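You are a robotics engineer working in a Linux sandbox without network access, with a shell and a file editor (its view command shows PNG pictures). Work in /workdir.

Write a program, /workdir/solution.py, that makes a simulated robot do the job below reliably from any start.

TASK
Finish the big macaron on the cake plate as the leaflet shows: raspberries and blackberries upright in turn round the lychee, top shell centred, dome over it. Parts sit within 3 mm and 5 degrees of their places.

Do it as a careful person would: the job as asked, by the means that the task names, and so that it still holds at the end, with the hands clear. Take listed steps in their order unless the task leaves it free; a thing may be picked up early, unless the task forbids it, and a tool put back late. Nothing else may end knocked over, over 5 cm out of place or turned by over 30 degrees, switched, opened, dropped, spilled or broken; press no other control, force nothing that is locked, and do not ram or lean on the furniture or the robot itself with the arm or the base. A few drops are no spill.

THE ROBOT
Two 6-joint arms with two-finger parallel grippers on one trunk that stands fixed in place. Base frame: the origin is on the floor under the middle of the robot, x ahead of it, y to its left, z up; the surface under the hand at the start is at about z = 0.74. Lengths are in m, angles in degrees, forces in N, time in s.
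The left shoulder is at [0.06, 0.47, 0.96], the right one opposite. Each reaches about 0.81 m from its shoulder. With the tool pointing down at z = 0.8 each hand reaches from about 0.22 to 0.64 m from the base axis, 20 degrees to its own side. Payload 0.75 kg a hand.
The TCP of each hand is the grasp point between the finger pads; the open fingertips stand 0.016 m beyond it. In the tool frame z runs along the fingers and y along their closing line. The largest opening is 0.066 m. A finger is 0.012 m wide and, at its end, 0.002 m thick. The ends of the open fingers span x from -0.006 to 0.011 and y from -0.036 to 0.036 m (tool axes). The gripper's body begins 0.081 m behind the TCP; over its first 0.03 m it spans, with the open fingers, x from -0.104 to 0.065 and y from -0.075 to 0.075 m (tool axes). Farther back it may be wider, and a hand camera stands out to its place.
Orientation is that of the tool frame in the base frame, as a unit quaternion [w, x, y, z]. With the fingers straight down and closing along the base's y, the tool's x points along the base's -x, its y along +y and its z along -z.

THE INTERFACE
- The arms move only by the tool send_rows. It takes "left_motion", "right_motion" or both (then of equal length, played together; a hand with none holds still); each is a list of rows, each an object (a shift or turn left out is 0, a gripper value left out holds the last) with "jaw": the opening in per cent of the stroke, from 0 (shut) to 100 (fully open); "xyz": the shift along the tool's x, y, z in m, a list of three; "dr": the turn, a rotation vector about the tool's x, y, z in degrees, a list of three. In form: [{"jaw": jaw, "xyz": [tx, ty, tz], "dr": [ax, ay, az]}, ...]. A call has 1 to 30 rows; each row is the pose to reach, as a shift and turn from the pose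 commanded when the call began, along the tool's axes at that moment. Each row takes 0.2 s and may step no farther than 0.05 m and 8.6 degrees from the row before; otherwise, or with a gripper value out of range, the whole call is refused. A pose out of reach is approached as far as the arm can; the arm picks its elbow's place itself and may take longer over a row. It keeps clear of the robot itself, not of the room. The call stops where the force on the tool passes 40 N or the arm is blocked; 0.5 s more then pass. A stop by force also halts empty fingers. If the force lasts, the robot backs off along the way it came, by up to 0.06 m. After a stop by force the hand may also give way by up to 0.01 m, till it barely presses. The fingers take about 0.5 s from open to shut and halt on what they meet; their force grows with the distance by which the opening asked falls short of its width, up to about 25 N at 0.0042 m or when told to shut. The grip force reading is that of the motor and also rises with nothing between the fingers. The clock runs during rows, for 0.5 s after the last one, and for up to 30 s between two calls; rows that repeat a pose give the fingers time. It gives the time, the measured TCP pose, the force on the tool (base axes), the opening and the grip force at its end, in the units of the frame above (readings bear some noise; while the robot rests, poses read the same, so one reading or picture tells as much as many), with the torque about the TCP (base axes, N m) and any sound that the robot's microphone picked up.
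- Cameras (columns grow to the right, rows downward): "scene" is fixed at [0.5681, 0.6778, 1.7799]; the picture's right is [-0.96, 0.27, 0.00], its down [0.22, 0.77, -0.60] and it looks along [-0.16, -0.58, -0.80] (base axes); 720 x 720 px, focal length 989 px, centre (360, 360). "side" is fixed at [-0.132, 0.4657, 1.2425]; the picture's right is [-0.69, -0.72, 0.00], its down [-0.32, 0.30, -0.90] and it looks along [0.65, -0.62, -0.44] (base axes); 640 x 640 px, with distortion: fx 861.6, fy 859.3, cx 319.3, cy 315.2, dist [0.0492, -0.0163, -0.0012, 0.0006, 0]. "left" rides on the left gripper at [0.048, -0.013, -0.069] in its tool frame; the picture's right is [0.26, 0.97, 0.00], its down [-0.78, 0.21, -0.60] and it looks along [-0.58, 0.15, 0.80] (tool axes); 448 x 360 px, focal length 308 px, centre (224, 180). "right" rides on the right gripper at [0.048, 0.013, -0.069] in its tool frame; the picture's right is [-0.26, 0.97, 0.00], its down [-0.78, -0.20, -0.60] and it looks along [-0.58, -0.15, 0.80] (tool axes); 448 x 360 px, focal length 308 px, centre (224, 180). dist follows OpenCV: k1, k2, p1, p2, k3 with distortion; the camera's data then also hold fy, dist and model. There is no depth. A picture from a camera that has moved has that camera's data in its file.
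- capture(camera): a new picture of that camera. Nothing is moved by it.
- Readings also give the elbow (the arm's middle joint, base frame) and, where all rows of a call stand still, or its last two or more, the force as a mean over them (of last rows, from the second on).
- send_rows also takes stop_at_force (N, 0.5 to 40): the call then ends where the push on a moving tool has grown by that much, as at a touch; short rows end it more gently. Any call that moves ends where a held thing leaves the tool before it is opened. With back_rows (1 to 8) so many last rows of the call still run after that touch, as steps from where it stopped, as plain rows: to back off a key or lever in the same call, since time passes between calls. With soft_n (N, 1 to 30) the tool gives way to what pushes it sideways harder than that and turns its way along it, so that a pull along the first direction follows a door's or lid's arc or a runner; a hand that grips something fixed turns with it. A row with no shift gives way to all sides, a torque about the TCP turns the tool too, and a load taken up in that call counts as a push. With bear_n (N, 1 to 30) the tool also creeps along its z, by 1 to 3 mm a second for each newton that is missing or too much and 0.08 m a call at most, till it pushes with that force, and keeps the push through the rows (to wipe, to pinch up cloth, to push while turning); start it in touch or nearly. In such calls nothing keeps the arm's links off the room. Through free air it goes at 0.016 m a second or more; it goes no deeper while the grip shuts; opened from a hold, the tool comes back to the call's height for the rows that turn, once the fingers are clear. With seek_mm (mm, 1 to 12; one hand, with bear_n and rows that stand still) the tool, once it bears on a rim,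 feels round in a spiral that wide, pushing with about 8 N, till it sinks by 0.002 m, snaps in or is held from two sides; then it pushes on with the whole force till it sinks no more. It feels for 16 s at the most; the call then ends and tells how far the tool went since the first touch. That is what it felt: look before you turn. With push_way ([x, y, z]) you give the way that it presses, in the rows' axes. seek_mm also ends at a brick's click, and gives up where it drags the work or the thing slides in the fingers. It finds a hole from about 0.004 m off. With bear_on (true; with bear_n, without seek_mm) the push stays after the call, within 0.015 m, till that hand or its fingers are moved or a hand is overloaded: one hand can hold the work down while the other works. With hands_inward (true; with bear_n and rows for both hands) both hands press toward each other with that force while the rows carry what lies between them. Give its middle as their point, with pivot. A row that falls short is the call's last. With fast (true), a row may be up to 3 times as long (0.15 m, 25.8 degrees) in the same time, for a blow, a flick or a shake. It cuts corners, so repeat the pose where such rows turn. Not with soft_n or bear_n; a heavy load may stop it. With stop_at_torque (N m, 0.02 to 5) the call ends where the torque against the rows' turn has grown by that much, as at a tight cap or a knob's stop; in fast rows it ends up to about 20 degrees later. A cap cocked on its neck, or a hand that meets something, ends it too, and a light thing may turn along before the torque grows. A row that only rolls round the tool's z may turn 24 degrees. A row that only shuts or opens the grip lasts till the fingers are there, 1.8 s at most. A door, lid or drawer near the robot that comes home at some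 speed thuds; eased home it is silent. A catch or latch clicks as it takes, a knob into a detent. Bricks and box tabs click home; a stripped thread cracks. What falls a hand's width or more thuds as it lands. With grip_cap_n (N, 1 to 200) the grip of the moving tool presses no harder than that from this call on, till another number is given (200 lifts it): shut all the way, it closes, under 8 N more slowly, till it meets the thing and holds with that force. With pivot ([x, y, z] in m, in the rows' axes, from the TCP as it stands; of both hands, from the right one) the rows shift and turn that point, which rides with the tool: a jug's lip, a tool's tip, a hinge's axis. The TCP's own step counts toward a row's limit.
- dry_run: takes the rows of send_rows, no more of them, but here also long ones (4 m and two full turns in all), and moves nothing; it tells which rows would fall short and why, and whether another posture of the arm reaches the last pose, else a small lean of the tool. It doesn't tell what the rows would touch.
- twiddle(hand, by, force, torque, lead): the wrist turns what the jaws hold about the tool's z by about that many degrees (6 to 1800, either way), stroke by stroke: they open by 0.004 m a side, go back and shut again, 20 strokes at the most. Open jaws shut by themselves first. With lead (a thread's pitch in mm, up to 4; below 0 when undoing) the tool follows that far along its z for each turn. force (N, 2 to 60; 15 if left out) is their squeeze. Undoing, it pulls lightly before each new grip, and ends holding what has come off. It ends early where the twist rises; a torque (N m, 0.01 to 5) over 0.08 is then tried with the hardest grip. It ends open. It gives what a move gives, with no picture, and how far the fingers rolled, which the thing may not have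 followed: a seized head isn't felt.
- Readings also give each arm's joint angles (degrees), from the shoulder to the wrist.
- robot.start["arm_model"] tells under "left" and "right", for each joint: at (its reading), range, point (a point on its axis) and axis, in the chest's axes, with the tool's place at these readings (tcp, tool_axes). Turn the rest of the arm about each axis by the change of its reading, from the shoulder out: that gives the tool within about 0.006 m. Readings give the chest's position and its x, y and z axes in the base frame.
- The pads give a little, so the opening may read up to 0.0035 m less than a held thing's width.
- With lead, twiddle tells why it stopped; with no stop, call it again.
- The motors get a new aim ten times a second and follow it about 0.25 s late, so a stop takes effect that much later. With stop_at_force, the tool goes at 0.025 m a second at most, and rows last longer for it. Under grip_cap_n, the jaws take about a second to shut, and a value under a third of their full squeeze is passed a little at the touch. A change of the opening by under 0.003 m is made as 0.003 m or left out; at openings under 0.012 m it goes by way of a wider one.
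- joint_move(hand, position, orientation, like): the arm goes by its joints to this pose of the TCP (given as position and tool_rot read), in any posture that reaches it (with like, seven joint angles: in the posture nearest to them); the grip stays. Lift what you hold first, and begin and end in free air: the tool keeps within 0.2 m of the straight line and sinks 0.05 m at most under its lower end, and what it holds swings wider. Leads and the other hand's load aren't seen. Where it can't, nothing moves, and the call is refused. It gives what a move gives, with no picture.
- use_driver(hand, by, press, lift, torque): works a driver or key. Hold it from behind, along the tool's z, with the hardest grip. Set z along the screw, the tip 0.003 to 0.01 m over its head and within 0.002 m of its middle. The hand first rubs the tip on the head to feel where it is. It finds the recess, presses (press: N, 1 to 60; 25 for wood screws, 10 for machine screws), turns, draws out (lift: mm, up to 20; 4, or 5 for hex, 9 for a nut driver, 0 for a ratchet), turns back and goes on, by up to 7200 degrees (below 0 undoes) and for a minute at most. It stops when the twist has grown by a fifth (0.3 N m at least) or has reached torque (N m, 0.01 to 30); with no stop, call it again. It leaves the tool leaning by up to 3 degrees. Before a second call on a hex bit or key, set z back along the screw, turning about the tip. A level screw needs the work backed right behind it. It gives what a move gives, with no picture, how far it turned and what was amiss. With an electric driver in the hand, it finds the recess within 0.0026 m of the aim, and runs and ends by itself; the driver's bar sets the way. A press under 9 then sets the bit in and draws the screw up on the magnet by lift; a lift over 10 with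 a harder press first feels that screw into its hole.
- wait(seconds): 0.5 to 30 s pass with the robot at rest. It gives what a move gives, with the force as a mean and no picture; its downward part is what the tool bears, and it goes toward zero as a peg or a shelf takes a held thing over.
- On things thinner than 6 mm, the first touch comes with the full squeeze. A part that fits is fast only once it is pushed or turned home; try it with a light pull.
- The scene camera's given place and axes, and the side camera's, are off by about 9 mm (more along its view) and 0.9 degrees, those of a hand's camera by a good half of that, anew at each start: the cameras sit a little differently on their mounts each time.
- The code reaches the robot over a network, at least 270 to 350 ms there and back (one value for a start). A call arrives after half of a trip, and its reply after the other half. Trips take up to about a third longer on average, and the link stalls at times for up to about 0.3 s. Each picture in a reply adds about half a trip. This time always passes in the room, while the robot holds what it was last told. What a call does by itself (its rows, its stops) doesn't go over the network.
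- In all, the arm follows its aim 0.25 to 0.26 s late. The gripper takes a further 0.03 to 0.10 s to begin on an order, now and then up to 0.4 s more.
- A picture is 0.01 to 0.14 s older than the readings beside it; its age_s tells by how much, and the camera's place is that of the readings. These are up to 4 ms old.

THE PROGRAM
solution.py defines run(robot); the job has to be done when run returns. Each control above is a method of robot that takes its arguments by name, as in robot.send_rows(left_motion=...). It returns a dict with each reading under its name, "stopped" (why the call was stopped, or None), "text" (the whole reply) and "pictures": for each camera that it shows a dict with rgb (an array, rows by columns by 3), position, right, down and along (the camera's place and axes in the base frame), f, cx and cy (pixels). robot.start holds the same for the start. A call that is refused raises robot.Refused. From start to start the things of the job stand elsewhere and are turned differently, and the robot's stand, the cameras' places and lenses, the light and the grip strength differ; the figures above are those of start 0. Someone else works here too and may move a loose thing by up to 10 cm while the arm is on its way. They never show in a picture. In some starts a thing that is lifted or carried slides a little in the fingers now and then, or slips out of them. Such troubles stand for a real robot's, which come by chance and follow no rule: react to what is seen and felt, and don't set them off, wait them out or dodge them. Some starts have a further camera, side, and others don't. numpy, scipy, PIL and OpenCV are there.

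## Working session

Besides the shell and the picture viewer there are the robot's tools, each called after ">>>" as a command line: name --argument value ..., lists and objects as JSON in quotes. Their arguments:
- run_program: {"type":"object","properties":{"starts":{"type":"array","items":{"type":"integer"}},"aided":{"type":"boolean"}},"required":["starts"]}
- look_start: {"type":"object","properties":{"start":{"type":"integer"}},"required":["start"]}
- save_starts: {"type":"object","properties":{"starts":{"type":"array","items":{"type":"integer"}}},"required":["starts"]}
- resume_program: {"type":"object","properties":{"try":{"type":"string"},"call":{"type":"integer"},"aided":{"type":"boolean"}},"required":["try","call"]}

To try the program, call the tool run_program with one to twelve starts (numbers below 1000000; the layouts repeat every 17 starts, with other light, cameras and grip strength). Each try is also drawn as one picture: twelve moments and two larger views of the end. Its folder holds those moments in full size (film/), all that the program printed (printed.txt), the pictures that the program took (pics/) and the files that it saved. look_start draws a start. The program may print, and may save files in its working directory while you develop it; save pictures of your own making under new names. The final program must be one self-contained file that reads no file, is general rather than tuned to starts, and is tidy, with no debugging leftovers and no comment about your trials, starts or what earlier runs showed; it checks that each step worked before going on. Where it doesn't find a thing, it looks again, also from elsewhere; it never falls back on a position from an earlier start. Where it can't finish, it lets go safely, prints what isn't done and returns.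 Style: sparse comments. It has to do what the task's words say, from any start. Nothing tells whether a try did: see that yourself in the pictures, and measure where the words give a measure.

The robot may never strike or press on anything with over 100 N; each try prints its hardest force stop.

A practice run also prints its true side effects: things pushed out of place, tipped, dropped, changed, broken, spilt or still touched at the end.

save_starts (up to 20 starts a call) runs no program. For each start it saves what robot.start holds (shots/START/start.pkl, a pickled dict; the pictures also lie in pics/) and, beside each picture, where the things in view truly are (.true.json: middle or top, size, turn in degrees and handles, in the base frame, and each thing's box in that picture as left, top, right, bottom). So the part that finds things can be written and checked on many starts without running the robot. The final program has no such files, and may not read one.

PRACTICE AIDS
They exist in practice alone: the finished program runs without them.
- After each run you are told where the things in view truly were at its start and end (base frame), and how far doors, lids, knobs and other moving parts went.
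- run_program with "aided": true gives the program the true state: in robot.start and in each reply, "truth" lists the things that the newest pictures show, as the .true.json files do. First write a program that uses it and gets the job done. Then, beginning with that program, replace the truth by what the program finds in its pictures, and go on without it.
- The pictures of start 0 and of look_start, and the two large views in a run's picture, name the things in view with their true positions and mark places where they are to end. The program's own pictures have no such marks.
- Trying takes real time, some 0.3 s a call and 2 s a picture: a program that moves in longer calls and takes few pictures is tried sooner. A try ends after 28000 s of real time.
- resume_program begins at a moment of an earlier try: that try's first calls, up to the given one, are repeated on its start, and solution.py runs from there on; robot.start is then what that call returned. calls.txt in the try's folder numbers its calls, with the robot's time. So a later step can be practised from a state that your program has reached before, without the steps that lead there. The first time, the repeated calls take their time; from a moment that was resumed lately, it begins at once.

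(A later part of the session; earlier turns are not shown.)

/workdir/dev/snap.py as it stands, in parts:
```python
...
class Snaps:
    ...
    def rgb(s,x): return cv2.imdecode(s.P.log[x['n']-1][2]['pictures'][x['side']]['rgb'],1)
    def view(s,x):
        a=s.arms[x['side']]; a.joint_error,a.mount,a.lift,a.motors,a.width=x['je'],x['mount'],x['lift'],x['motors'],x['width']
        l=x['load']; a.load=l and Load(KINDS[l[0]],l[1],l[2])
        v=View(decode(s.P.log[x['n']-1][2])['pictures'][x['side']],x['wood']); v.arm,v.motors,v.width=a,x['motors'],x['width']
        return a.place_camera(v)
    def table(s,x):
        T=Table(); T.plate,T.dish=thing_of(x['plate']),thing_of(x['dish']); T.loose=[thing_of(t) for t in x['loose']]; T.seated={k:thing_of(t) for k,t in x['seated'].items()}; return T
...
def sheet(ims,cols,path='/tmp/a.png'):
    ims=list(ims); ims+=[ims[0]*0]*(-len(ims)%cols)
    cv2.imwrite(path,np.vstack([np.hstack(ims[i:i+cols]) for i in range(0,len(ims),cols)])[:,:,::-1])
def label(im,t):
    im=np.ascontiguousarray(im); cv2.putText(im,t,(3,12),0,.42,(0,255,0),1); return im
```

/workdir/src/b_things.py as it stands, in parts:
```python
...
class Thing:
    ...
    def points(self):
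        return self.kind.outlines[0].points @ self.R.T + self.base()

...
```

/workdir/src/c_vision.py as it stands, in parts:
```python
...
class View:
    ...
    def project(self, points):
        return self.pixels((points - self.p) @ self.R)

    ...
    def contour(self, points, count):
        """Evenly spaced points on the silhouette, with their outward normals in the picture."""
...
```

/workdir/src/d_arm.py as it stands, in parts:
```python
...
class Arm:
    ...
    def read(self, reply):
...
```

```bash
cd /workdir; sed -n '/^\[127 /,/^\[175 /p' runs/017_start51/dbg.txt | grep -v 'leaflet\| map ' | cut -c1-200; echo ......;  sed -n '/^\[260 /,/^\[345 /p' runs/017_start51/dbg.txt | grep -v 'leaflet\| map \|  plate' | cut -c1-200
```

```text
[127 313s]  in hand [0.053  0.0177 0.0559] 0.7708 0.9459 0.0182
[127 313s]  plate [-0.6275  0.0554  0.2903] -0.04498 0.2597 0.7125
[127 313s] TROUBLE forced offset raspberry 4.866
[130 317s]  down [-0.7429  5.4252  6.6777] 3.813 
[133 322s]  plate [ 0.5191 -0.3444 -0.0445] 0.07265 0.3194 0.6848
[133 322s]  outline raspberry None 0 0 0 None
[133 322s]  pattern raspberry [-1.1131 -3.5727  3.6553] 23.04 1 0.55010116 0.9731
[133 322s]   sits 1 raspberry 5.013 23.04
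[136 332s]  plate [0.2749 0.3296 0.0867] -0.1561 0.9132 0.9392
[136 332s]  outline raspberry None 0 0 0 None
[136 332s]  pattern raspberry [-0.0626 -0.3035  2.2078] 0.01153 1 0.66700923 0.9961
[136 332s]   sits 7 raspberry 1.309 0.01153
[136 332s]  outline raspberry None 0 0 0 None
[136 332s]  pattern raspberry [-0.5707  0.0526  1.2915] 0.0007027 0.9977 0.44615072 0.9696
[136 332s]   sits 3 raspberry 0.7191 0.0007027
[136 332s]  outline raspberry None 0 0 0 None
[136 332s]  pattern raspberry [-4.0217  0.0438  0.885 ] 22.86 1 0.51279694 0.9988
[136 332s]   sits 1 raspberry 3.378 22.86
[138 337s]  plate [ 0.2271 -0.2635 -0.314 ] -0.0163 0.9097 0.9618
[138 337s]  outline raspberry None 0 0 0 None
[138 337s]  pattern raspberry [-0.6277 -0.4766  1.7672] 24.63 1 0.5118474 0.997
[138 337s]   sits 1 raspberry 3.619 24.63
[140 341s]  plate [-0.0623  0.509   0.1528] 0.09894 0.9097 0.958
[140 341s]  outline raspberry None 0 0 0 None
[140 341s]  pattern raspberry [-0.0619 -1.6572  2.4618] 20.27 1 0.52356267 0.9999
[140 341s]   sits 1 raspberry 2.935 20.27
[140 341s] TROUBLE unseated 1
[140 341s]  outline raspberry None 0 0 0 None
[140 341s]  pattern raspberry [-0.5109 -0.9694  1.2742] 20.75 1 0.51031446 1
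[140 341s] TRUTH rasp 1.5 t23 z768; rasp 0.5 t0 z770; rasp 0.5 t0 z770
[140 341s] plan 2.943 right raspberry [ 0.5215 -0.0697  0.772 ] 21 pick [ 1.316 82.928 14.     0.018] put [ 0.431 42.579 -4.     0.007] seat 5 [ 0.4633 -0.0993  0.77  ]
[142 347s]  plate [-0.6712  0.116  -0.3432] -0.018 0.4026 0.9032
[142 347s]  outline raspberry None 0 0 0 None
[142 347s]  pattern raspberry [-0.1008 -1.2066  1.1467] 20.72 1 0.43929058 0.9597
[144 351s]  plate [ 0.1812 -0.0176  0.2758] -0.001176 0.3247 0.91
[144 351s]  outline raspberry None 0 0 0 None
[144 351s]  pattern raspberry [ 0.1505  2.9334 -0.1251] 0.009973 0.8939 0.11100078 0.9856
[144 351s] TROUBLE the raspberry isn't between the fingers
[169 419s]  plate [-0.7551  0.4542 -0.1296] 0.005805 0.8929 0.9491
[169 419s]  outline raspberry None 0 0 0 None
[169 419s]  pattern raspberry [-0.0045 -0.327   2.1426] 0.01127 1 0.6939547 0.9961
[169 419s]   sits 7 raspberry 1.331 0.01127
[169 419s]  outline raspberry None 0 0 0 None
[169 419s]  pattern raspberry [ 0.1043 -0.0865  0.25  ] 0.0008769 0.9991 0.4186257 0.9916
[169 419s]   sits 3 raspberry 0.6726 0.0008769
[169 419s]  outline raspberry None 0 0 0 None
[169 419s]  pattern raspberry [-0.9077 -0.2063  0.8614] 23.47 1 0.57782674 1
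[169 419s] TRUTH rasp 1.5 t23 z768; rasp 0.5 t0 z770; rasp 0.5 t0 z770
[169 419s] plan 4.106 right raspberry [ 0.5206 -0.0703  0.7719] 23 pick [  2.089 100.943  14.      0.018] put [ 0.42  42.566 -4.     0.007] seat 5 [ 0.4631 -0.0997  0.7699]
[171 426s]  plate [-0.4287  0.3394  0.0681] 0.1798 0.4578 0.8794
[171 426s]  outline raspberry None 0 0 0 None
[171 426s]  pattern raspberry [ 0.1023 -0.534   0.6533] 22.22 1 0.4636675 0.981
[173 430s]  plate [-0.0901  0.0849 -0.0913] -0.03052 0.3669 0.8761
[173 430s]  outline raspberry None 0 0 0 None
[173 430s]  pattern raspberry [ 0.7424 -2.1918 -1.2603] 0.001483 1 0.124200106 0.8954
[173 430s] TROUBLE the raspberry isn't between the fingers
[198 499s]  plate [-0.8386  1.1969  0.1129] -0.07363 0.8831 0.9449
[198 499s]  outline raspberry None 0 0 0 None
[198 499s]  pattern raspberry [-0.2389 -0.0865  2.1114] 0.0004664 1 0.6314911 0.997
[198 499s]   sits 7 raspberry 1.651 0.0004664
[198 499s]  outline raspberry None 0 0 0 None
[198 499s]  pattern raspberry [ 0.214  -0.2149  0.5938] 0.0008511 0.9981 0.42800128 0.9867
[198 499s]   sits 3 raspberry 0.6008 0.0008511
[198 499s]  outline raspberry None 0 0 0 None
[198 499s]  pattern raspberry [-0.1033 -0.2582  1.5499] 22.38 1 0.43768215 1
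[198 499s] TRUTH rasp 1.5 t23 z768; rasp 0.5 t0 z770; rasp 0.5 t0 z770
[198 499s] plan 4.269 right raspberry [ 0.5207 -0.0696  0.7721] 22 pick [ 1.897 94.992 20.     0.018] put [ 0.426 42.592 -4.     0.007] seat 5 [ 0.4631 -0.0993  0.7701]
[200 507s]  plate [-0.5364  0.2325 -0.1398] -0.0004498 0.4253 0.8779
[200 507s]  outline raspberry None 0 0 0 None
[200 507s]  pattern raspberry [ 0.0973 -0.3906  0.5855] 23.99 0.9976 0.4552173 0.9788
[202 511s]  plate [-0.1013 -0.0863 -0.0501] 0.023 0.3247 0.87
[202 511s]  outline raspberry None 0 0 0 None
[202 511s]  pattern raspberry [ 0.  0. 10.] 0 0 0 0.449
[202 511s] TROUBLE the raspberry isn't between the fingers
[227 580s]  plate [-0.9228  0.0427 -0.1737] -0.09391 0.8831 0.9632
[227 580s]  outline raspberry None 0 0 0 None
[227 580s]  pattern raspberry [ 0.3358 -0.1501  2.1196] 0.01117 1 0.65465367 0.9985
[227 580s]   sits 7 raspberry 1.427 0.01117
[227 580s]  outline raspberry None 0 0 0 None
[227 580s]  pattern raspberry [-0.1612 -0.2306  0.3838] 0.001179 0.9967 0.45531303 0.9624
[227 580s]   sits 3 raspberry 0.8055 0.001179
[227 580s]  outline raspberry None 0 0 0 None
[227 580s]  pattern raspberry [ 0.1412 -0.804   0.836 ] 21.69 1 0.52268004 0.9963
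[227 580s] TRUTH rasp 1.5 t23 z768; rasp 0.5 t0 z770; rasp 0.5 t0 z770
[227 580s] plan 4.551 right raspberry [ 0.5211 -0.07    0.7718] 22 pick [ 2.208 94.936  8.     0.018] put [  1.391  78.584 -10.      0.007] seat 5 [ 0.4632 -0.0994  0.7698]
[229 588s]  plate [-0.3141 -0.0706  0.3288] 0.1292 0.4513 0.8705
[229 588s]  outline raspberry None 0 0 0 None
[229 588s]  pattern raspberry [-0.2286  0.1138  0.241 ] 21.56 0.9995 0.36537254 0.9763
[231 592s]  plate [-0.1759  0.0147 -0.2303] -0.02953 0.3701 0.9123
[231 592s]  outline raspberry None 0 0 0 None
[231 592s]  pattern raspberry [ 0.  0. 10.] 0 0 0 0.6197
[231 592s] TROUBLE the raspberry isn't between the fingers
[256 663s]  plate [-0.192  0.334 -0.168] -0.08705 0.8896 0.9562
[256 663s]  outline raspberry None 0 0 0 None
[256 663s]  pattern raspberry [ 0.0527 -0.3108  1.9565] 0.0124 1 0.64712167 0.9997
[256 663s]   sits 7 raspberry 1.389 0.0124
[256 663s]  outline raspberry None 0 0 0 None
[256 663s]  pattern raspberry [ 0.1122 -0.094   0.1694] 0.0006105 0.9986 0.46920878 0.9808
[256 663s]   sits 3 raspberry 0.7254 0.0006105
[256 663s]  outline raspberry None 0 0 0 None
[256 663s]  pattern raspberry [ 0.176  -0.346   1.4436] 24.6 1 0.53000903 0.9979
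[256 663s] TRUTH rasp 1.5 t23 z768; rasp 0.5 t0 z770; rasp 0.5 t0 z770
[256 663s] plan 4.591 right raspberry [ 0.5212 -0.0696  0.7718] 25 pick [ 1.624 88.961 26.     0.018] put [ 0.134 42.575  2.     0.007] seat 5 [ 0.4632 -0.0995  0.7698]
[258 672s]  plate [-0.4025  0.2653  0.0473] 0.1432 0.4318 0.8722
[258 672s]  outline raspberry None 0 0 0 None
[258 672s]  pattern raspberry [-0.2573 -1.2944  1.0271] 23.85 0.9995 0.5263042 0.9343
[260 676s]  plate [-0.2792 -0.0393  0.2837] -0.1583 0.3117 0.7917
[260 676s]  outline raspberry None 0 0 0 None
[260 676s]  pattern raspberry [1.0757 0.9305 3.756 ] 138.3 0.6678 0.32893968 0.962
[260 676s] TROUBLE the raspberry isn't between the fingers
[285 744s]  plate [-1.1618 -0.0695 -0.0524] 0.04544 0.8831 0.9522
[285 744s]  outline raspberry None 0 0 0 None
[285 744s]  pattern raspberry [ 0.1169 -0.291   1.6843] 0.01077 1 0.6818874 0.9994
[285 744s]   sits 7 raspberry 1.297 0.01077
[285 744s]  outline raspberry None 0 0 0 None
[285 744s]  pattern raspberry [ 0.1698 -0.1454  0.4343] 0.0009782 0.9976 0.45559603 0.9669
[285 744s]   sits 3 raspberry 0.6669 0.0009782
[285 744s]  outline raspberry None 0 0 0 None
[285 744s]  pattern raspberry [-0.0877 -0.8024  1.3279] 22.18 1 0.47889513 0.9992
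[285 744s] TRUTH rasp 1.5 t23 z768; rasp 0.5 t0 z770; rasp 0.5 t0 z770
[285 744s] plan 5.536 right raspberry [ 0.5207 -0.0702  0.7719] 22 pick [  2.72  106.948  26.      0.018] put [ 0.132 42.58   2.     0.007] seat 5 [ 0.4628 -0.0998  0.7699]
[287 753s]  plate [-0.4388  0.8173  0.2412] 0.09872 0.4578 0.8582
[287 753s]  outline raspberry None 0 0 0 None
[287 753s]  pattern raspberry [ 0.2963 -1.5901  1.5224] 22.87 0.9964 0.46360517 0.9742
[289 756s]  plate [ 0.1243 -0.5803 -0.0481] -0.03498 0.3734 0.8435
[289 756s]  outline raspberry None 0 0 0 None
[289 756s]  pattern raspberry [-1.6348  1.5155  2.0185] 138.7 0.7835 0.39626026 0.9166
[292 762s]  plate [ 0.0807  0.3964 -0.1278] 0.005396 0.3247 0.8
[292 762s]  outline raspberry None 0 0 0 None
[292 762s]  pattern raspberry [ 0.  0. 10.] 0 0 0 0.02181
[292 762s]  closed 0.0176 [ 0.3456 -1.1348  0.7804] 138.7
[295 770s]  in hand [-0.0238 -0.5745 -5.0301] 0.8542 0.6829 0.0176
[295 770s]  plate [ 0.655  -0.7199 -0.1383] -0.06337 0.5552 0.924
[297 773s]  in hand [ 0.0521 -0.1542  0.261 ] 0.8333 0.65 0.0176
[297 773s]  plate [0.0451 0.1049 0.009 ] -0.02421 0.5227 0.913
[300 778s]  down [0.0693 0.0936 0.9758] 2.327 
[303 782s]  plate [-0.0123  0.4493  0.0432] 0.06364 0.6562 0.8995
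[303 782s]  outline raspberry None 0 0 0 None
[303 782s]  pattern raspberry [1.1475 3.5326 1.2296] 69.36 1 0.61981046 0.9974
[303 782s]   sits 5 raspberry 4.33 69.36
[305 790s]  plate [-0.3263 -0.2665 -0.1729] 0.01439 0.9201 0.9585
[305 790s]  outline raspberry None 0 0 0 None
[305 790s]  pattern raspberry [-0.2136 -0.1065  2.366 ] 0.0005765 1 0.63248277 0.998
[305 790s]   sits 7 raspberry 1.601 0.0005765
[305 790s]  outline raspberry None 0 0 0 None
[305 790s]  pattern raspberry [ 0.1593 -0.2888  0.5667] 0.0007835 0.9986 0.43384695 0.9866
[305 790s]   sits 3 raspberry 0.6122 0.0007835
[305 790s]  outline raspberry None 0 0 0 None
[305 790s]  pattern raspberry [-0.3241  0.1566  1.4964] 66.18 0.9981 0.4852277 1
[305 790s]   sits 5 raspberry 4.568 66.18
[307 794s]  plate [ 0.3276 -0.1455  0.137 ] -0.06607 0.9201 0.9509
[307 794s]  outline raspberry None 0 0 0 None
[307 794s]  pattern raspberry [ 0.0071 -0.5632  2.0876] 69.05 0.9931 0.48962045 0.9951
[307 794s]   sits 5 raspberry 4.466 69.05
[309 798s]  plate [0.1772 0.2757 0.2772] -0.02263 0.9201 0.9585
[309 798s]  outline raspberry None 0 0 0 None
[309 798s]  pattern raspberry [-0.4883 -0.7065  0.9574] 75.57 0.989 0.55521685 0.9934
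[309 798s]   sits 5 raspberry 3.934 75.57
[309 798s] TROUBLE unseated 5
[309 798s]  outline raspberry None 0 0 0 None
[309 798s]  pattern raspberry [ 1.2331 -0.1457  0.8256] 65.21 0.9946 0.5813409 0.9995
[309 798s] TRUTH rasp 4.7 t69 z765; rasp 0.5 t0 z770; rasp 0.5 t0 z770
[309 798s] plan 14.5 right raspberry [ 0.4646 -0.0954  0.7722] 65 pick [  1.119  36.784 -10.      0.018] put [ 1.3   33.614 50.     0.007] seat None [0.3568 0.1286 0.744 ]
[311 805s]  plate [-0.1786 -0.3605 -0.2731] 0.0147 0.6818 0.9333
[311 805s]  outline raspberry None 0 0 0 None
[311 805s]  pattern raspberry [-0.3751 -0.3878  0.1117] 70.13 1 0.65960205 0.9992
[313 809s]  plate [-0.0698  0.0759  0.0555] -0.04993 0.6299 0.8918
[313 809s]  outline raspberry None 0 0 0 None
[313 809s]  pattern raspberry [-0.2277 -0.4204  0.0602] 72.99 1 0.58605945 0.9953
[320 822s]  plate [-0.1465  0.0266 -0.2123] 0.0858 0.5065 0.9231
[320 822s]  outline raspberry None 0 0 0 None
[320 822s]  pattern raspberry [1.1498 0.5034 0.3898] 72.38 0.9988 0.4698093 0.9607
[320 822s]  closed 0.0172 [0.5029 0.5577 4.904 ] 72.38
[322 824s]  plate [0.025  0.0436 0.0595] -0.07031 0.6396 0.8883
[322 824s]  outline raspberry None 0 0 0 None
[322 824s]  pattern raspberry [-1.526  -1.0295  0.257 ] 77.26 1 0.5743687 0.9989
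[325 830s]  plate [ 0.0802 -0.092   0.1679] 0.02412 0.487 0.9267
[325 830s]  outline raspberry None 0 0 0 None
[325 830s]  pattern raspberry [ 0.1799 -0.159  -0.5353] 80.07 0.9745 0.43696886 0.9586
[325 830s]  closed 0.0178 [ 0.1809  0.2728 -1.4157] 80.07
[328 839s]  in hand [0.5858 0.5681 0.6581] 0.6667 0.9688 0.0176
[330 842s]  in hand [ 0.063   0.0636 -0.0204] 0.6667 0.9688 0.0176
[333 846s]  down [ 0.1295 -0.1025  2.9176] 2.812 
[336 851s]  outline raspberry [-3.9709 -2.5756  0.0024] 0.6146 1 0.875 0.9202
[336 851s]  pattern raspberry [-5.2498 -3.4293  1.2586] 0.02154 0.9913 0.41083795 0.953
[336 851s] plan 3.764 right raspberry [0.353  0.1259 0.744 ] 0 pick [ 1.959 45.808 22.     0.018] put [ 0.13  40.741 22.     0.007] seat 1 [ 0.5212 -0.0726  0.77  ]
[338 858s]  outline raspberry [1.0952 0.3641 0.197 ] 0.4121 1 0.9583 0.9481
[338 858s]  pattern raspberry [0.4222 0.153  1.2072] 0.003825 0.9988 0.54033875 0.9586
[340 862s]  outline raspberry [0.0093 0.2513 0.4771] 0.7064 1 0.9583 0.8818
[340 862s]  pattern raspberry [-0.2696  0.0696  0.9806] 0.004529 0.9992 0.47929198 0.8747
[343 867s]  outline raspberry [ 0.6876  0.4429 -0.5174] -0.7779 0.7292 0.9143 0.825
[343 867s]  pattern raspberry [ 0.6336  0.3951 -0.0663] 0.005167 0.9813 0.37260115 0.8351
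[343 867s]  closed 0.0178 [-0.4973 -0.5585  0.6903] 0.005167
[346 874s]  in hand [ 0.1924  0.1048 -0.2187] 0.7292 0.8571 0.0178
[346 874s]  plate [-0.3009  0.7476 -0.6043] 0.003043 0.3409 0.8381
[348 878s]  in hand [ 0.0685 -0.0088 -0.0506] 0.7292 0.8857 0.0178
[348 878s]  plate [-0.1936 -0.236   0.6789] 0.03005 0.2792 0.8256
[350 880s]  down [-0.0251 -0.5755  3.7044] 2.364 
[353 885s]  plate [ 0.5385  0.1377 -0.4971] -0.1026 0.316 0.8571
[353 885s]  outline raspberry None 0 0 0 None
[353 885s]  pattern raspberry [-1.5078  0.0083  2.0139] 0.007105 0.9923 0.42522407 0.9866
[353 885s]   sits 1 raspberry 0.659 0.007105
[353 885s] plan 3.717 left raspberry [0.3698 0.2057 0.744 ] 0 pick [  0.608 -40.46    0.      0.018] put [  0.608 -51.459   0.      0.007] seat None [0.3532 0.1018 0.744 ]
[356 898s]  outline raspberry [ 0.1932 -0.3043  0.4014] 1.14 1 0.9375 1
[356 898s]  pattern raspberry [-0.2246 -0.0052  1.8893] 0.002533 1 0.6445091 1
[358 901s]  outline raspberry [0.0523 0.1306 0.1727] 0.3507 1 0.8958 0.9904
[358 901s]  pattern raspberry [-0.8899  0.2475  1.8882] 0.0001087 1 0.6442094 0.991
[362 908s]  outline raspberry [ 0.7934 -0.0957 -0.4772] -0.9646 0.7292 0.9429 0.9683
[362 908s]  pattern raspberry [ 0.179  -0.1644  0.5937] 9.373e-05 0.9575 0.5560293 0.9724
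[362 908s]  closed 0.0176 [ 0.2283 -0.3046  1.2762] 9.373e-05
[365 913s]  in hand [ 0.1578 -0.0393 -0.3051] 0.7292 0.9429 0.0176
[367 916s]  in hand [-0.0053  0.0048  0.0103] 0.7292 0.9429 0.0176
[370 920s]  down [-0.7049  0.2832  1.6375] 1.5 
[373 925s]  outline raspberry [-1.0031 -0.4419  0.4277] 1.211 1 0.9167 0.9997
[373 925s]  pattern raspberry [-1.5284 -0.035   2.2762] 0.002718 1 0.6302854 0.9999
[373 925s] plan 2.075 right raspberry [0.3515 0.1017 0.7444] 0 pick [ 0.945 50.975 17.     0.018] put [ 0.13  42.61  17.     0.007] seat 5 [ 0.4632 -0.099   0.7695]
[376 938s]  outline raspberry [-0.5509 -0.2852  0.0153] 0.03397 1 1 0.9792
[376 938s]  pattern raspberry [-1.0146 -0.5154  0.8714] 0.002955 0.9996 0.5651957 0.9811
[378 941s]  outline raspberry [-0.042  -0.199  -0.1542] -0.2593 1 0.9583 0.9781
[378 941s]  pattern raspberry [-0.8201 -0.2295  1.0835] 0.01186 0.9791 0.39973217 0.9353
< truncated lines 221-493 >
...[ 0.1924  0.1048 -0.2187] 0.7292 0.8571 0.0178
[348 878s]  in hand [ 0.0685 -0.0088 -0.0506] 0.7292 0.8857 0.0178
[350 880s]  down [-0.0251 -0.5755  3.7044] 2.364 
[353 885s]  outline raspberry None 0 0 0 None
[353 885s]  pattern raspberry [-1.5078  0.0083  2.0139] 0.007105 0.9923 0.42522407 0.9866
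[353 885s]   sits 1 raspberry 0.659 0.007105
[353 885s] plan 3.717 left raspberry [0.3698 0.2057 0.744 ] 0 pick [  0.608 -40.46    0.      0.018] put [  0.608 -51.459   0.      0.007] seat None [0.3532 0.1018 0.744 ]
[356 898s]  outline raspberry [ 0.1932 -0.3043  0.4014] 1.14 1 0.9375 1
[356 898s]  pattern raspberry [-0.2246 -0.0052  1.8893] 0.002533 1 0.6445091 1
[358 901s]  outline raspberry [0.0523 0.1306 0.1727] 0.3507 1 0.8958 0.9904
[358 901s]  pattern raspberry [-0.8899  0.2475  1.8882] 0.0001087 1 0.6442094 0.991
[362 908s]  outline raspberry [ 0.7934 -0.0957 -0.4772] -0.9646 0.7292 0.9429 0.9683
[362 908s]  pattern raspberry [ 0.179  -0.1644  0.5937] 9.373e-05 0.9575 0.5560293 0.9724
[362 908s]  closed 0.0176 [ 0.2283 -0.3046  1.2762] 9.373e-05
[365 913s]  in hand [ 0.1578 -0.0393 -0.3051] 0.7292 0.9429 0.0176
[367 916s]  in hand [-0.0053  0.0048  0.0103] 0.7292 0.9429 0.0176
[370 920s]  down [-0.7049  0.2832  1.6375] 1.5 
[373 925s]  outline raspberry [-1.0031 -0.4419  0.4277] 1.211 1 0.9167 0.9997
[373 925s]  pattern raspberry [-1.5284 -0.035   2.2762] 0.002718 1 0.6302854 0.9999
[373 925s] plan 2.075 right raspberry [0.3515 0.1017 0.7444] 0 pick [ 0.945 50.975 17.     0.018] put [ 0.13  42.61  17.     0.007] seat 5 [ 0.4632 -0.099   0.7695]
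[376 938s]  outline raspberry [-0.5509 -0.2852  0.0153] 0.03397 1 1 0.9792
[376 938s]  pattern raspberry [-1.0146 -0.5154  0.8714] 0.002955 0.9996 0.5651957 0.9811
[378 941s]  outline raspberry [-0.042  -0.199  -0.1542] -0.2593 1 0.9583 0.9781
[378 941s]  pattern raspberry [-0.8201 -0.2295  1.0835] 0.01186 0.9791 0.39973217 0.9353
[383 950s]  outline raspberry [-0.3149  0.7404 -0.5374] -0.892 0.7708 0.8919 0.9661
[383 950s]  pattern raspberry [-1.1941  0.5205  0.8528] 0.0098 0.9729 0.36135495 0.9377
[383 950s]  closed 0.0178 [0.2362 0.2679 2.6249] 0.0098
[386 957s]  in hand [ 0.2499  0.0552 -0.3196] 0.75 0.8611 0.0178
[388 960s]  in hand [-0.0857  0.0727  0.0491] 0.75 0.8333 0.0178
[390 963s]  down [ 0.202  -0.3845  0.6308] 1.5 
[394 974s]  outline raspberry None 0 0 0 None
[394 974s]  pattern raspberry [ 0.2649 -0.1694  1.8724] 0.0133 1 0.6759925 0.9958
[394 974s]   sits 7 raspberry 1.413 0.0133
[394 974s]  outline raspberry None 0 0 0 None
[394 974s]  pattern raspberry [-0.0291  0.0203 -0.0896] 0.0004973 0.9995 0.445767 0.9822
[394 974s]   sits 3 raspberry 0.615 0.0004973
[394 974s]  outline raspberry None 0 0 0 None
[394 974s]  pattern raspberry [-0.4675 -1.0907  1.4014] 0.01539 1 0.5298922 0.9856
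[394 974s]   sits 1 raspberry 0.1444 0.01539
[394 974s]  outline raspberry None 0 0 0 None
[394 974s]  pattern raspberry [-0.617   0.7382  0.456 ] 0.005826 0.9985 0.4359488 0.996
[394 974s]   sits 5 raspberry 0.7082 0.005826
[394 974s] TRUTH rasp 1.2 t0 z770; rasp 1.1 t0 z770; rasp 0.5 t0 z770; rasp 0.5 t0 z770
[394 974s] plan 3.174 right blackberry [0.4071 0.0979 0.744 ] 0 pick [ 1.276 58.561 22.     0.018] put [ 0.223 50.893 22.     0.007] seat 0 [ 0.5221 -0.0971  0.7697]
[396 985s]  outline blackberry [-0.2459 -0.7781  0.3367] 0.7166 1 0.9167 0.9878
[396 985s]  pattern blackberry [-0.4296 -0.8206  0.887 ] 0.02417 0.9983 0.47415745 0.974
[398 989s]  outline blackberry [-0.8478 -0.4775  0.1703] 0.2531 1 0.8958 1
[398 989s]  pattern blackberry [-0.9686 -0.5113  0.948 ] 0.00121 0.9773 0.3066216 1
[402 996s]  outline blackberry [ 0.718   0.1158 -0.3538] -0.534 0.7292 0.7714 0.9997
[402 996s]  pattern blackberry [0.7056 0.4144 0.3723] 0.001118 0.9656 0.29304713 1
[402 996s]  closed 0.0178 [-0.5654 -0.9057  0.824 ] 0.00121
[405 1004s]  in hand [-0.097  -0.0153 -0.0825] 0.75 0.7778 0.0178
[407 1008s]  in hand [0.1039 0.0229 0.1313] 0.7292 0.8571 0.0178
[411 1014s]  down [-0.7637  0.4386  2.4847] 2.371 
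[414 1018s]  outline blackberry None 0 0 0 None
[414 1018s]  pattern blackberry [0.0294 0.2628 1.2966] 0.01998 0.9606 0.4646361 0.9621
[414 1018s]   sits 0 blackberry 1.657 0.01998
[414 1018s] plan 4.8 right blackberry [0.4575 0.0914 0.744 ] 0 pick [ 1.124 54.691 30.     0.018] put [ 0.562 68.512 30.     0.007] seat 4 [ 0.4619 -0.0748  0.7701]
[416 1029s]  outline blackberry [ 0.0263 -0.193   0.1723] 0.3294 1 0.9583 0.9966
[416 1029s]  pattern blackberry [-0.1947 -0.3243  0.8992] 0.0004019 0.9964 0.5040984 0.9924
[418 1033s]  outline blackberry [-0.3298 -0.6727  0.1572] 0.213 1 0.9375 1
[418 1033s]  pattern blackberry [-0.6644 -0.1095  0.8191] 0.01377 0.9736 0.3218779 0.992
[421 1038s]  outline blackberry [-0.1547  1.4062 -0.2685] -0.3598 0.7708 0.8378 1
[421 1038s]  pattern blackberry [-0.9006  1.3592  0.9083] 0.001516 0.9463 0.29790944 1
[421 1038s]  closed 0.0178 [-0.3018 -0.0876  1.1724] 0.01377
[424 1046s]  in hand [-0.2034 -0.2425 -0.0249] 0.75 0.8333 0.0178
[426 1049s]  in hand [0.0576 0.0348 0.0316] 0.7708 0.7568 0.0178
[430 1055s]  down [-0.3643 -0.5361  1.2936] 2.104 
[433 1060s]  outline blackberry None 0 0 0 None
[433 1060s]  pattern blackberry [-0.1884  0.9271  0.0639] 0.006268 0.9603 0.3793367 0.9668
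[433 1060s]   sits 4 blackberry 0.6958 0.006268
[433 1060s] plan 6.784 left blackberry [0.4642 0.1418 0.744 ] 0 pick [  1.387 -75.067  30.      0.018] put [  2.283 -31.88   30.      0.007] seat 2 [ 0.5031 -0.0559  0.7699]
[436 1076s]  outline blackberry [ 0.4115 -1.403   0.3145] 0.6204 1 0.9167 0.9988
[436 1076s]  pattern blackberry [-0.1491 -0.2977  1.4241] 0.009288 0.9992 0.6061281 0.9976
[438 1079s]  outline blackberry [-0.1958  0.443   0.4506] 0.6408 1 0.8958 1
[438 1079s]  pattern blackberry [-0.3797  0.732   0.7466] 0.003944 0.9968 0.4341507 1
[442 1087s]  outline blackberry [ 0.9968 -3.4178 -1.0421] -1.45 0.75 0.6389 1
[442 1087s]  pattern blackberry [ 0.8456 -2.5915 -0.9245] 0.005922 0.9641 0.2228623 1
[442 1087s]  closed 0.0176 [-1.1445  3.107   0.6386] 0.003944
[445 1096s]  in hand [-1.348   0.5965  0.0892] 0.7292 0.9143 0.0176
[447 1100s]  in hand [ 0.0625  0.1678 -0.1528] 0.7292 0.8 0.0176
[452 1108s]  down [-0.1818  0.1275  1.7934] 2.742 
[455 1113s]  outline blackberry None 0 0 0 None
[455 1113s]  pattern blackberry [-1.1774  0.305   0.4453] 0.007087 0.9428 0.6017029 0.9984
[455 1113s]   sits 2 blackberry 0.873 0.007087
[455 1113s] plan 3.717 left blackberry [0.4708 0.1924 0.744 ] 0 pick [  0.608 -34.05    0.      0.018] put [  0.608 -51.459   0.      0.007] seat None [0.3532 0.1018 0.744 ]
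[457 1119s]  outline blackberry [ 0.5493  0.037  -0.0342] -0.09617 1 0.9167 0.9833
[457 1119s]  pattern blackberry [-0.4136  0.1751  1.947 ] 7.04e-05 1 0.6706977 0.9692
[459 1122s]  outline blackberry [ 0.1677 -0.1149 -0.1273] -0.2623 1 0.8125 0.988
[459 1122s]  pattern blackberry [-0.7397  0.0487  1.4449] 9.858e-05 1 0.64673537 0.9826
[463 1129s]  outline blackberry [ 0.1633 -0.3869 -0.119 ] -0.2368 0.7292 0.7714 0.9848
[463 1129s]  pattern blackberry [-1.1316  0.1725  2.0207] 0.001547 0.947 0.6523546 0.9845
[463 1129s]  closed 0.0184 [ 0.0168 -0.0869  0.484 ] 0.001547
[466 1136s]  in hand [-0.2553  0.1498  0.2435] 0.75 0.9167 0.0184
[468 1139s]  in hand [-0.0179  0.0086  0.0939] 0.75 0.8611 0.0184
[470 1142s]  down [ 0.001  -0.3664  1.3566] 1.5 
[473 1146s]  outline blackberry [-0.2823  0.1009  0.2088] 0.5956 1 0.9375 0.9903
[473 1146s]  pattern blackberry [-1.1096  0.4887  2.1101] 5.755e-05 1 0.6699527 0.9824
[473 1146s] plan 2.908 right blackberry [0.3529 0.1016 0.7442] 0 pick [ 0.969 62.857 17.     0.018] put [ 0.939 -2.058 17.     0.007] seat 6 [ 0.4825 -0.1162  0.7703]
[476 1159s]  outline blackberry [0.3455 1.3278 0.894 ] 2.028 1 0.9375 0.9982
[476 1159s]  pattern blackberry [-0.2139  0.8447  1.9707] 0.001964 0.9954 0.49496794 0.9991
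[478 1163s]  outline blackberry [-1.7707 -2.7016 -1.1894] -2.025 1 0.8958 1
[478 1163s]  pattern blackberry [-1.6551 -2.1249 -1.1043] 0.002554 0.992 0.36897272 0.9999
[481 1169s]  outline blackberry [ 0.701   1.3924 -0.1005] -0.1608 0.75 0.8611 0.974
[481 1169s]  pattern blackberry [0.2362 1.5773 0.9285] 0.01224 0.9549 0.30134767 0.9846
[481 1169s]  closed 0.018 [-0.2844 -0.4057  0.216 ] 0.01224
[484 1178s]  in hand [-0.0022  0.0038 -0.132 ] 0.75 0.9444 0.018
[486 1182s]  in hand [-0.0053 -0.0798  0.0147] 0.75 0.7778 0.018
[488 1184s]  down [ 0.3268 -0.2848  3.0861] 2.909 
[493 1198s]  outline raspberry None 0 0 0 None
[493 1198s]  pattern raspberry [ 0.189  -0.1838  2.2506] 0.01309 1 0.681497 0.9984
[493 1198s]   sits 7 raspberry 1.329 0.01309
[493 1198s]  outline raspberry None 0 0 0 None
[493 1198s]  pattern raspberry [-0.7381  0.427   2.0309] 0.0131 0.9834 0.40359497 0.9861
[493 1198s]   sits 3 raspberry 2.369 0.0131
[493 1198s]  outline raspberry None 0 0 0 None
[493 1198s]  pattern raspberry [-0.2061 -0.2593  1.0695] 0.01691 1 0.58398867 0.9955
[493 1198s]   sits 1 raspberry 0.3264 0.01691
[493 1198s]  outline raspberry None 0 0 0 None
[493 1198s]  pattern raspberry [ 0.4753 -0.3333  0.7762] 0.004537 1 0.58249533 0.9993
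[493 1198s]   sits 5 raspberry 0.4068 0.004537
[493 1198s]  outline blackberry None 0 0 0 None
[493 1198s]  pattern blackberry [-0.5277 -0.5053  2.1858] 0.001093 1 0.644585 0.9284
[493 1198s]   sits 0 blackberry 1.647 0.001093
[493 1198s]  outline blackberry None 0 0 0 None
[493 1198s]  pattern blackberry [-0.1204 -0.1177  1.6088] 0.0003338 0.9981 0.49860787 0.9903
[493 1198s]   sits 4 blackberry 1.464 0.0003338
[493 1198s]  outline blackberry None 0 0 0 None
[493 1198s]  pattern blackberry [-1.1199  0.7946  0.4467] 0.0005228 0.9933 0.40573817 0.9899
[493 1198s]   sits 2 blackberry 2.34 0.0005228
[493 1198s]  outline blackberry None 0 0 0 None
[493 1198s]  pattern blackberry [0.1777 0.3659 1.3073] 0.006333 1 0.6516337 0.9634
[493 1198s]   sits 6 blackberry 0.3543 0.006333
[493 1198s] TRUTH rasp 1.2 t0 z770; blac 1.3 t0 z770; rasp 1.1 t0 z770; blac 1.0 t0 z770; rasp 0.5 t0 z770; blac 1.3 t0 z770; rasp 1.1 t0 z770; blac 1.0 t0 z770
[493 1198s] plan 3.067 left lychee [0.4137 0.1485 0.744 ] 0 pick [  0.283 -42.26    0.      0.018] put [  0.283 -49.281   0.      0.005] seat None [0.3799 0.0982 0.744 ]
[497 1217s]  outline lychee [ 0.4031 -0.0977 -0.0272] -0.06545 1 0.9167 0.9995
[499 1220s]  outline lychee [ 0.0616 -0.0222  0.0989] 0.1773 1 0.7292 0.9994
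[502 1225s]  outline lychee [ 0.0799 -0.4324  0.1471] 0.2592 0.6875 0.8182 0.956
[502 1225s]  closed 0.0252 [ 0.5299 -0.1886 -0.0358] 0
[505 1230s]  in hand [-0.0536  0.1034  0.0795] 0.7083 0.9706 0.0252
[507 1233s]  in hand [-0.0576  0.0608  0.0145] 0.6875 0.8788 0.0252
[511 1239s]  down [ 0.6386 -0.3864  1.1924] 1.5 
[514 1243s]  outline lychee [ 0.3698 -0.1811  0.0978] 0.2402 1 1 0.9997
[514 1243s] plan 2.606 right lychee [0.381  0.0976 0.7441] 0 pick [ 1.098 60.506 17.     0.018] put [ 0.508 65.603 17.     0.005] seat 8 [ 0.4923 -0.0861  0.7696]
[517 1256s]  outline lychee [-1.3055 -0.3392  0.0714] 0.1492 1 0.9167 0.9651
[519 1260s]  outline lychee [ 0.5034  0.1533 -0.3022] -0.4399 1 0.9167 0.8945
[524 1268s]  outline lychee [-0.2591  0.5882 -0.3905] -0.5923 0.7292 0.8857 0.7171
[524 1268s]  closed 0.0244 [-0.1514 -0.3789  2.4414] 0
[527 1276s]  in hand [-0.2598 -0.3175  0.3673] 0.75 0.9444 0.0246
[529 1279s]  in hand [-0.2161 -0.1974  0.4547] 0.7292 0.9714 0.0246
[531 1282s]  down [0.4946 0.2506 1.1161] 1.5 
[535 1292s]  outline raspberry None 0 0 0 None
[535 1292s]  pattern raspberry [-0.6775 -0.4294  2.4224] 0.02122 1 0.6661577 0.9977
[535 1292s]   sits 7 raspberry 1.948 0.02122
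[535 1292s]  outline raspberry None 0 0 0 None
[535 1292s]  pattern raspberry [ 0.4922 -0.4668  0.7425] 0.02047 0.9944 0.5014892 0.9642
[535 1292s]   sits 3 raspberry 2.053 0.02047
[535 1292s]  outline raspberry None 0 0 0 None
[535 1292s]  pattern raspberry [ 0.2477 -0.9476  0.9515] 0.00747 1 0.5770403 0.9967
[535 1292s]   sits 1 raspberry 0.3818 0.00747
[535 1292s]  outline raspberry None 0 0 0 None
[535 1292s]  pattern raspberry [-0.1311  0.329   0.4476] 0.004842 1 0.5916105 0.9922
[535 1292s]   sits 5 raspberry 0.8958 0.004842
[535 1292s]  outline blackberry None 0 0 0 None
[535 1292s]  pattern blackberry [-0.2488 -1.1129  1.6768] 0.02378 1 0.6376517 0.9318
[535 1292s]   sits 0 blackberry 0.9549 0.02378
[535 1292s]  outline blackberry None 0 0 0 None
[535 1292s]  pattern blackberry [ 0.9766 -0.3676  1.9659] 0.0003968 1 0.5695785 0.9821
[535 1292s]   sits 4 blackberry 1.492 0.0003968
[535 1292s]  outline blackberry None 0 0 0 None
[535 1292s]  pattern blackberry [ 0.9337 -1.2945  1.7751] 0.001312 0.9991 0.49229997 0.9916
[535 1292s]   sits 2 blackberry 1.392 0.001312
[535 1292s]  outline blackberry None 0 0 0 None
[535 1292s]  pattern blackberry [-0.2023 -0.1837  2.2273] 0.005158 1 0.620853 0.9304
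[535 1292s]   sits 6 blackberry 0.4061 0.005158
[535 1292s]  scan [-0.5  -0.75  0.  ] 1 0.77896374
[535 1292s]   sits 8 lychee 0.491 0
[535 1292s] TRUTH rasp 1.2 t0 z770; blac 1.3 t0 z770; rasp 1.1 t0 z770; blac 1.0 t0 z770; rasp 0.5 t0 z770; blac 1.3 t0 z770; rasp 1.1 t0 z770; blac 1.0 t0 z770; peel 1.0 t0 z770
[535 1292s] plan 0.7807 right top shell [ 0.3161 -0.2646  0.7436] 0 pick [ 0.312 38.722  6.     0.018] put [ 0.344 41.627  6.     0.012] seat 9 [ 0.4922 -0.0858  0.7909]
[537 1301s]  outline top shell [-0.2986  0.0415  0.2342] 0.2342 0.75 0.8095 1
[539 1304s]  outline top shell [-0.5358 -0.5108  0.0277] 0.0277 0.7054 0.8354 1
[542 1309s]  outline top shell [ 0.5517  1.5473 -0.7221] -0.7221 0.5804 0.8154 1
[542 1309s]  closed 0.024 [-0.6787 -0.0479 -0.0077] 0
[545 1316s]  in hand [0.0171 0.1028 0.097 ] 0.5714 0.8125 0.024
[547 1320s]  in hand [ 0.0769  0.0345 -0.1568] 0.5714 0.8281 0.024
[551 1326s]  down [ 0.3875 -0.7784  1.9452] 3 
[555 1337s]  outline top shell [-0.2349  0.1837  0.2683] 0.2699 0.9554 0.8692 1
[555 1337s]   sits 9 top shell 0.6125 1.152
[555 1337s] TRUTH rasp 1.2 t0 z770; blac 1.3 t0 z770; rasp 1.1 t0 z770; blac 1.0 t0 z770; rasp 0.5 t0 z770; blac 1.3 t0 z770; rasp 1.1 t0 z770; blac 1.0 t0 z770; peel 1.0 t0 z770; rose 1.4 t0 z791
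[555 1337s] plan 0.4814 right dome [ 0.5063 -0.3317  0.74  ] 0 pick [ 0.    17.211  6.     0.018] put [ 0.357 41.647  6.     0.014] seat 10 [ 0.4917 -0.086   0.7498]
[558 1348s]  outline dome [0.0718 0.3914 0.4059] 0.9482 1 1 0.9949
[560 1351s]  outline dome [-0.0976  0.1901  0.1117] 0.1903 1 0.9792 0.9905
[564 1357s]  outline dome [-0.3137  0.5043 -0.0124] -0.02079 0.7292 0.9714 0.9808
[564 1357s]  closed 0.023 [1.1545 0.1877 0.138 ] 0
[567 1364s]  in hand [ 0.0419  0.0397 -0.0762] 0.7292 0.9714 0.023
[569 1368s]  in hand [-0.0082  0.0255 -0.0612] 0.7292 0.9429 0.023
[573 1374s]  down [-0.8263 -0.0459  0.7049] 2.2 
[577 1382s]  outline dome [ 0.5619 -0.221  -0.0071] -0.03451 1 0.9583 0.9872
[577 1382s]   sits 10 dome 0.3758 0
[577 1382s] TRUTH rasp 1.2 t0 z770; blac 1.3 t0 z770; rasp 1.1 t0 z770; blac 1.0 t0 z770; rasp 0.5 t0 z770; blac 1.3 t0 z770; rasp 1.1 t0 z770; blac 1.0 t0 z770; peel 1.0 t0 z770; rose 1.4 t0 z791; ca
```

```bash
cd /workdir; cat > /tmp/t.py <<'E'
exec(open('/workdir/dev/snap.py').read())
run=sys.argv[1]; S=Snaps(run); ims=[]
for n in map(int,sys.argv[2:]):
    x=S.by[min(S.by,key=lambda m:abs(m-n))]; im=S.rgb(x).copy(); v=S.view(x); T=S.table(x)
    for t in T.loose:
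        for u in v.project(v.contour(t.points(),24)[0]): cv2.circle(im,tuple(int(c) for c in np.clip(u,-999,999).round()),1,(0,255,255),-1)
    ims.append(label(im,f"{x['n']} {x['tag']} {x['side']}"))
sheet(ims,3)
E
cp /tmp/t.py dev/show.py; python3 dev/show.py 017_start51 135 137 140 142 144 173
```

```text
(no output)
```

View /tmp/a.png

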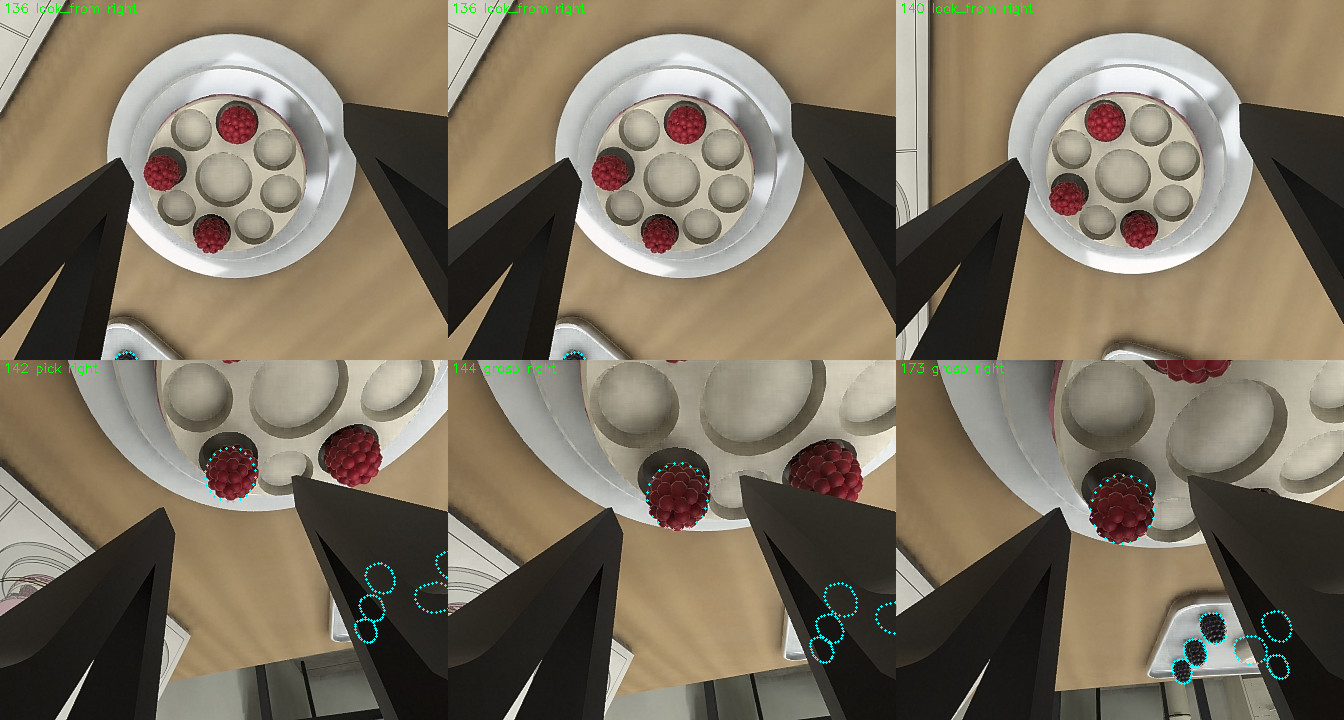

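```bash
cd /workdir; awk -F'[][ ]' '$2>=175 && $2<=254' runs/017_start55/dbg.txt | grep 'plan\|TROUBLE\|TRUTH\|pattern black\|closed\|down' | cut -c1-190 | tail -32; python3 dev/show.py 017_start55 176 208 210 248 250 252
```

```text
[175 394s]  pattern blackberry [-0.5089  0.998   2.0864] 0.006211 0.9996 0.6446602 0.9996
[177 397s]  pattern blackberry [-1.4708  0.4573  1.4822] 0.001833 0.9983 0.60798705 0.9884
[180 403s]  pattern blackberry [-0.6032  0.8415  1.7242] 0.01623 0.9599 0.5553006 1
[180 403s]  closed 0.018 [-0.5221  0.5558  1.2226] 0.01623
[188 417s]  down [-0.3561  0.6159  0.9952] 1.975 
[191 422s]  pattern blackberry [-0.6861  0.832   1.4569] 0.0008274 1 0.6437348 0.9877
[191 422s] plan 1.067 left blackberry [0.4194 0.2208 0.744 ] 0 pick [  0.61  -34.715   6.      0.018] put [  0.332 -65.084   6.      0.007] seat 0 [0.4073 0.0073 0.7704]
[193 428s]  pattern blackberry [-0.4942  0.4443  1.6145] 0.0008643 1 0.59635353 1
[195 431s]  pattern blackberry [-1.1267  0.6686  1.4928] 0.001347 0.9971 0.59102404 1
[198 436s]  pattern blackberry [0.1155 1.0674 0.9418] 0.004967 0.948 0.48388833 0.9983
[198 436s]  closed 0.018 [-0.1062  0.1628  1.3093] 0.004967
[205 449s]  down [-0.4013  0.4289  2.835 ] 1.972 
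[208 454s]  pattern blackberry [-0.6606  1.2147  1.8351] 0.002636 1 0.6844545 0.9947
[208 454s] plan 1.206 left blackberry [0.4282 0.337  0.74  ] 0 pick [  0.609 -19.838   0.      0.018] put [ 0.597 -6.404  0.     0.007] seat 2 [0.3714 0.0347 0.7703]
[210 460s]  pattern blackberry [ 0.  0. 10.] 0 0 0 0.3652
[210 460s] TROUBLE the blackberry isn't where it was
[232 514s]  pattern blackberry [-0.0013  0.4425  0.4665] 0.005151 1 0.6313436 1
[232 514s]  pattern blackberry [-0.317   0.2373  1.4145] 0.02083 1 0.6433941 0.9962
[232 514s] TRUTH rasp 0.9 t0 z770; blac 1.9 t0 z770; rasp 0.5 t0 z770; blac 3.2 t119 z762; rasp 1.4 t0 z770; blac 0.9 t0 z770; rasp 0.7 t0 z770
[232 514s] plan 1.202 left blackberry [0.4238 0.1699 0.744 ] 0 pick [  0.609 -39.494   0.      0.018] put [  0.593 -12.405   0.      0.007] seat 2 [0.371  0.0351 0.7705]
[234 522s]  pattern blackberry [-1.1802  0.7014  2.5934] 0.002192 1 0.6091526 0.9786
[236 525s]  pattern blackberry [-1.5383  0.8753  1.8526] 3.472e-05 0.9978 0.5253999 0.9955
[240 532s]  pattern blackberry [-0.1976  0.0759  1.91  ] 4.629e-05 0.9631 0.4966321 1
[240 532s]  closed 0.0185 [-0.5951  0.316   1.2502] 4.629e-05
[247 544s]  down [-0.3532  0.3919  2.7236] 1.919 
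[250 548s]  pattern blackberry [-1.1457 -0.5101  2.2608] 0.002364 0.9977 0.5648564 0.9976
[250 548s] plan 2.369 left blackberry [0.4272 0.3386 0.74  ] 0 pick [  0.66  -19.662   6.      0.018] put [ 1.585 -9.276  6.     0.007] seat 6 [ 0.3804 -0.029   0.7701]
[252 554s]  pattern blackberry [-0.9115 -2.2415 -0.5867] 0.004496 1 0.17399752 0.4169
[252 554s]  pattern blackberry [ 1.1005  2.8713 -0.9008] 0.01888 1 0.12555319 0.6426
[252 554s] TROUBLE the blackberry isn't where it was
```

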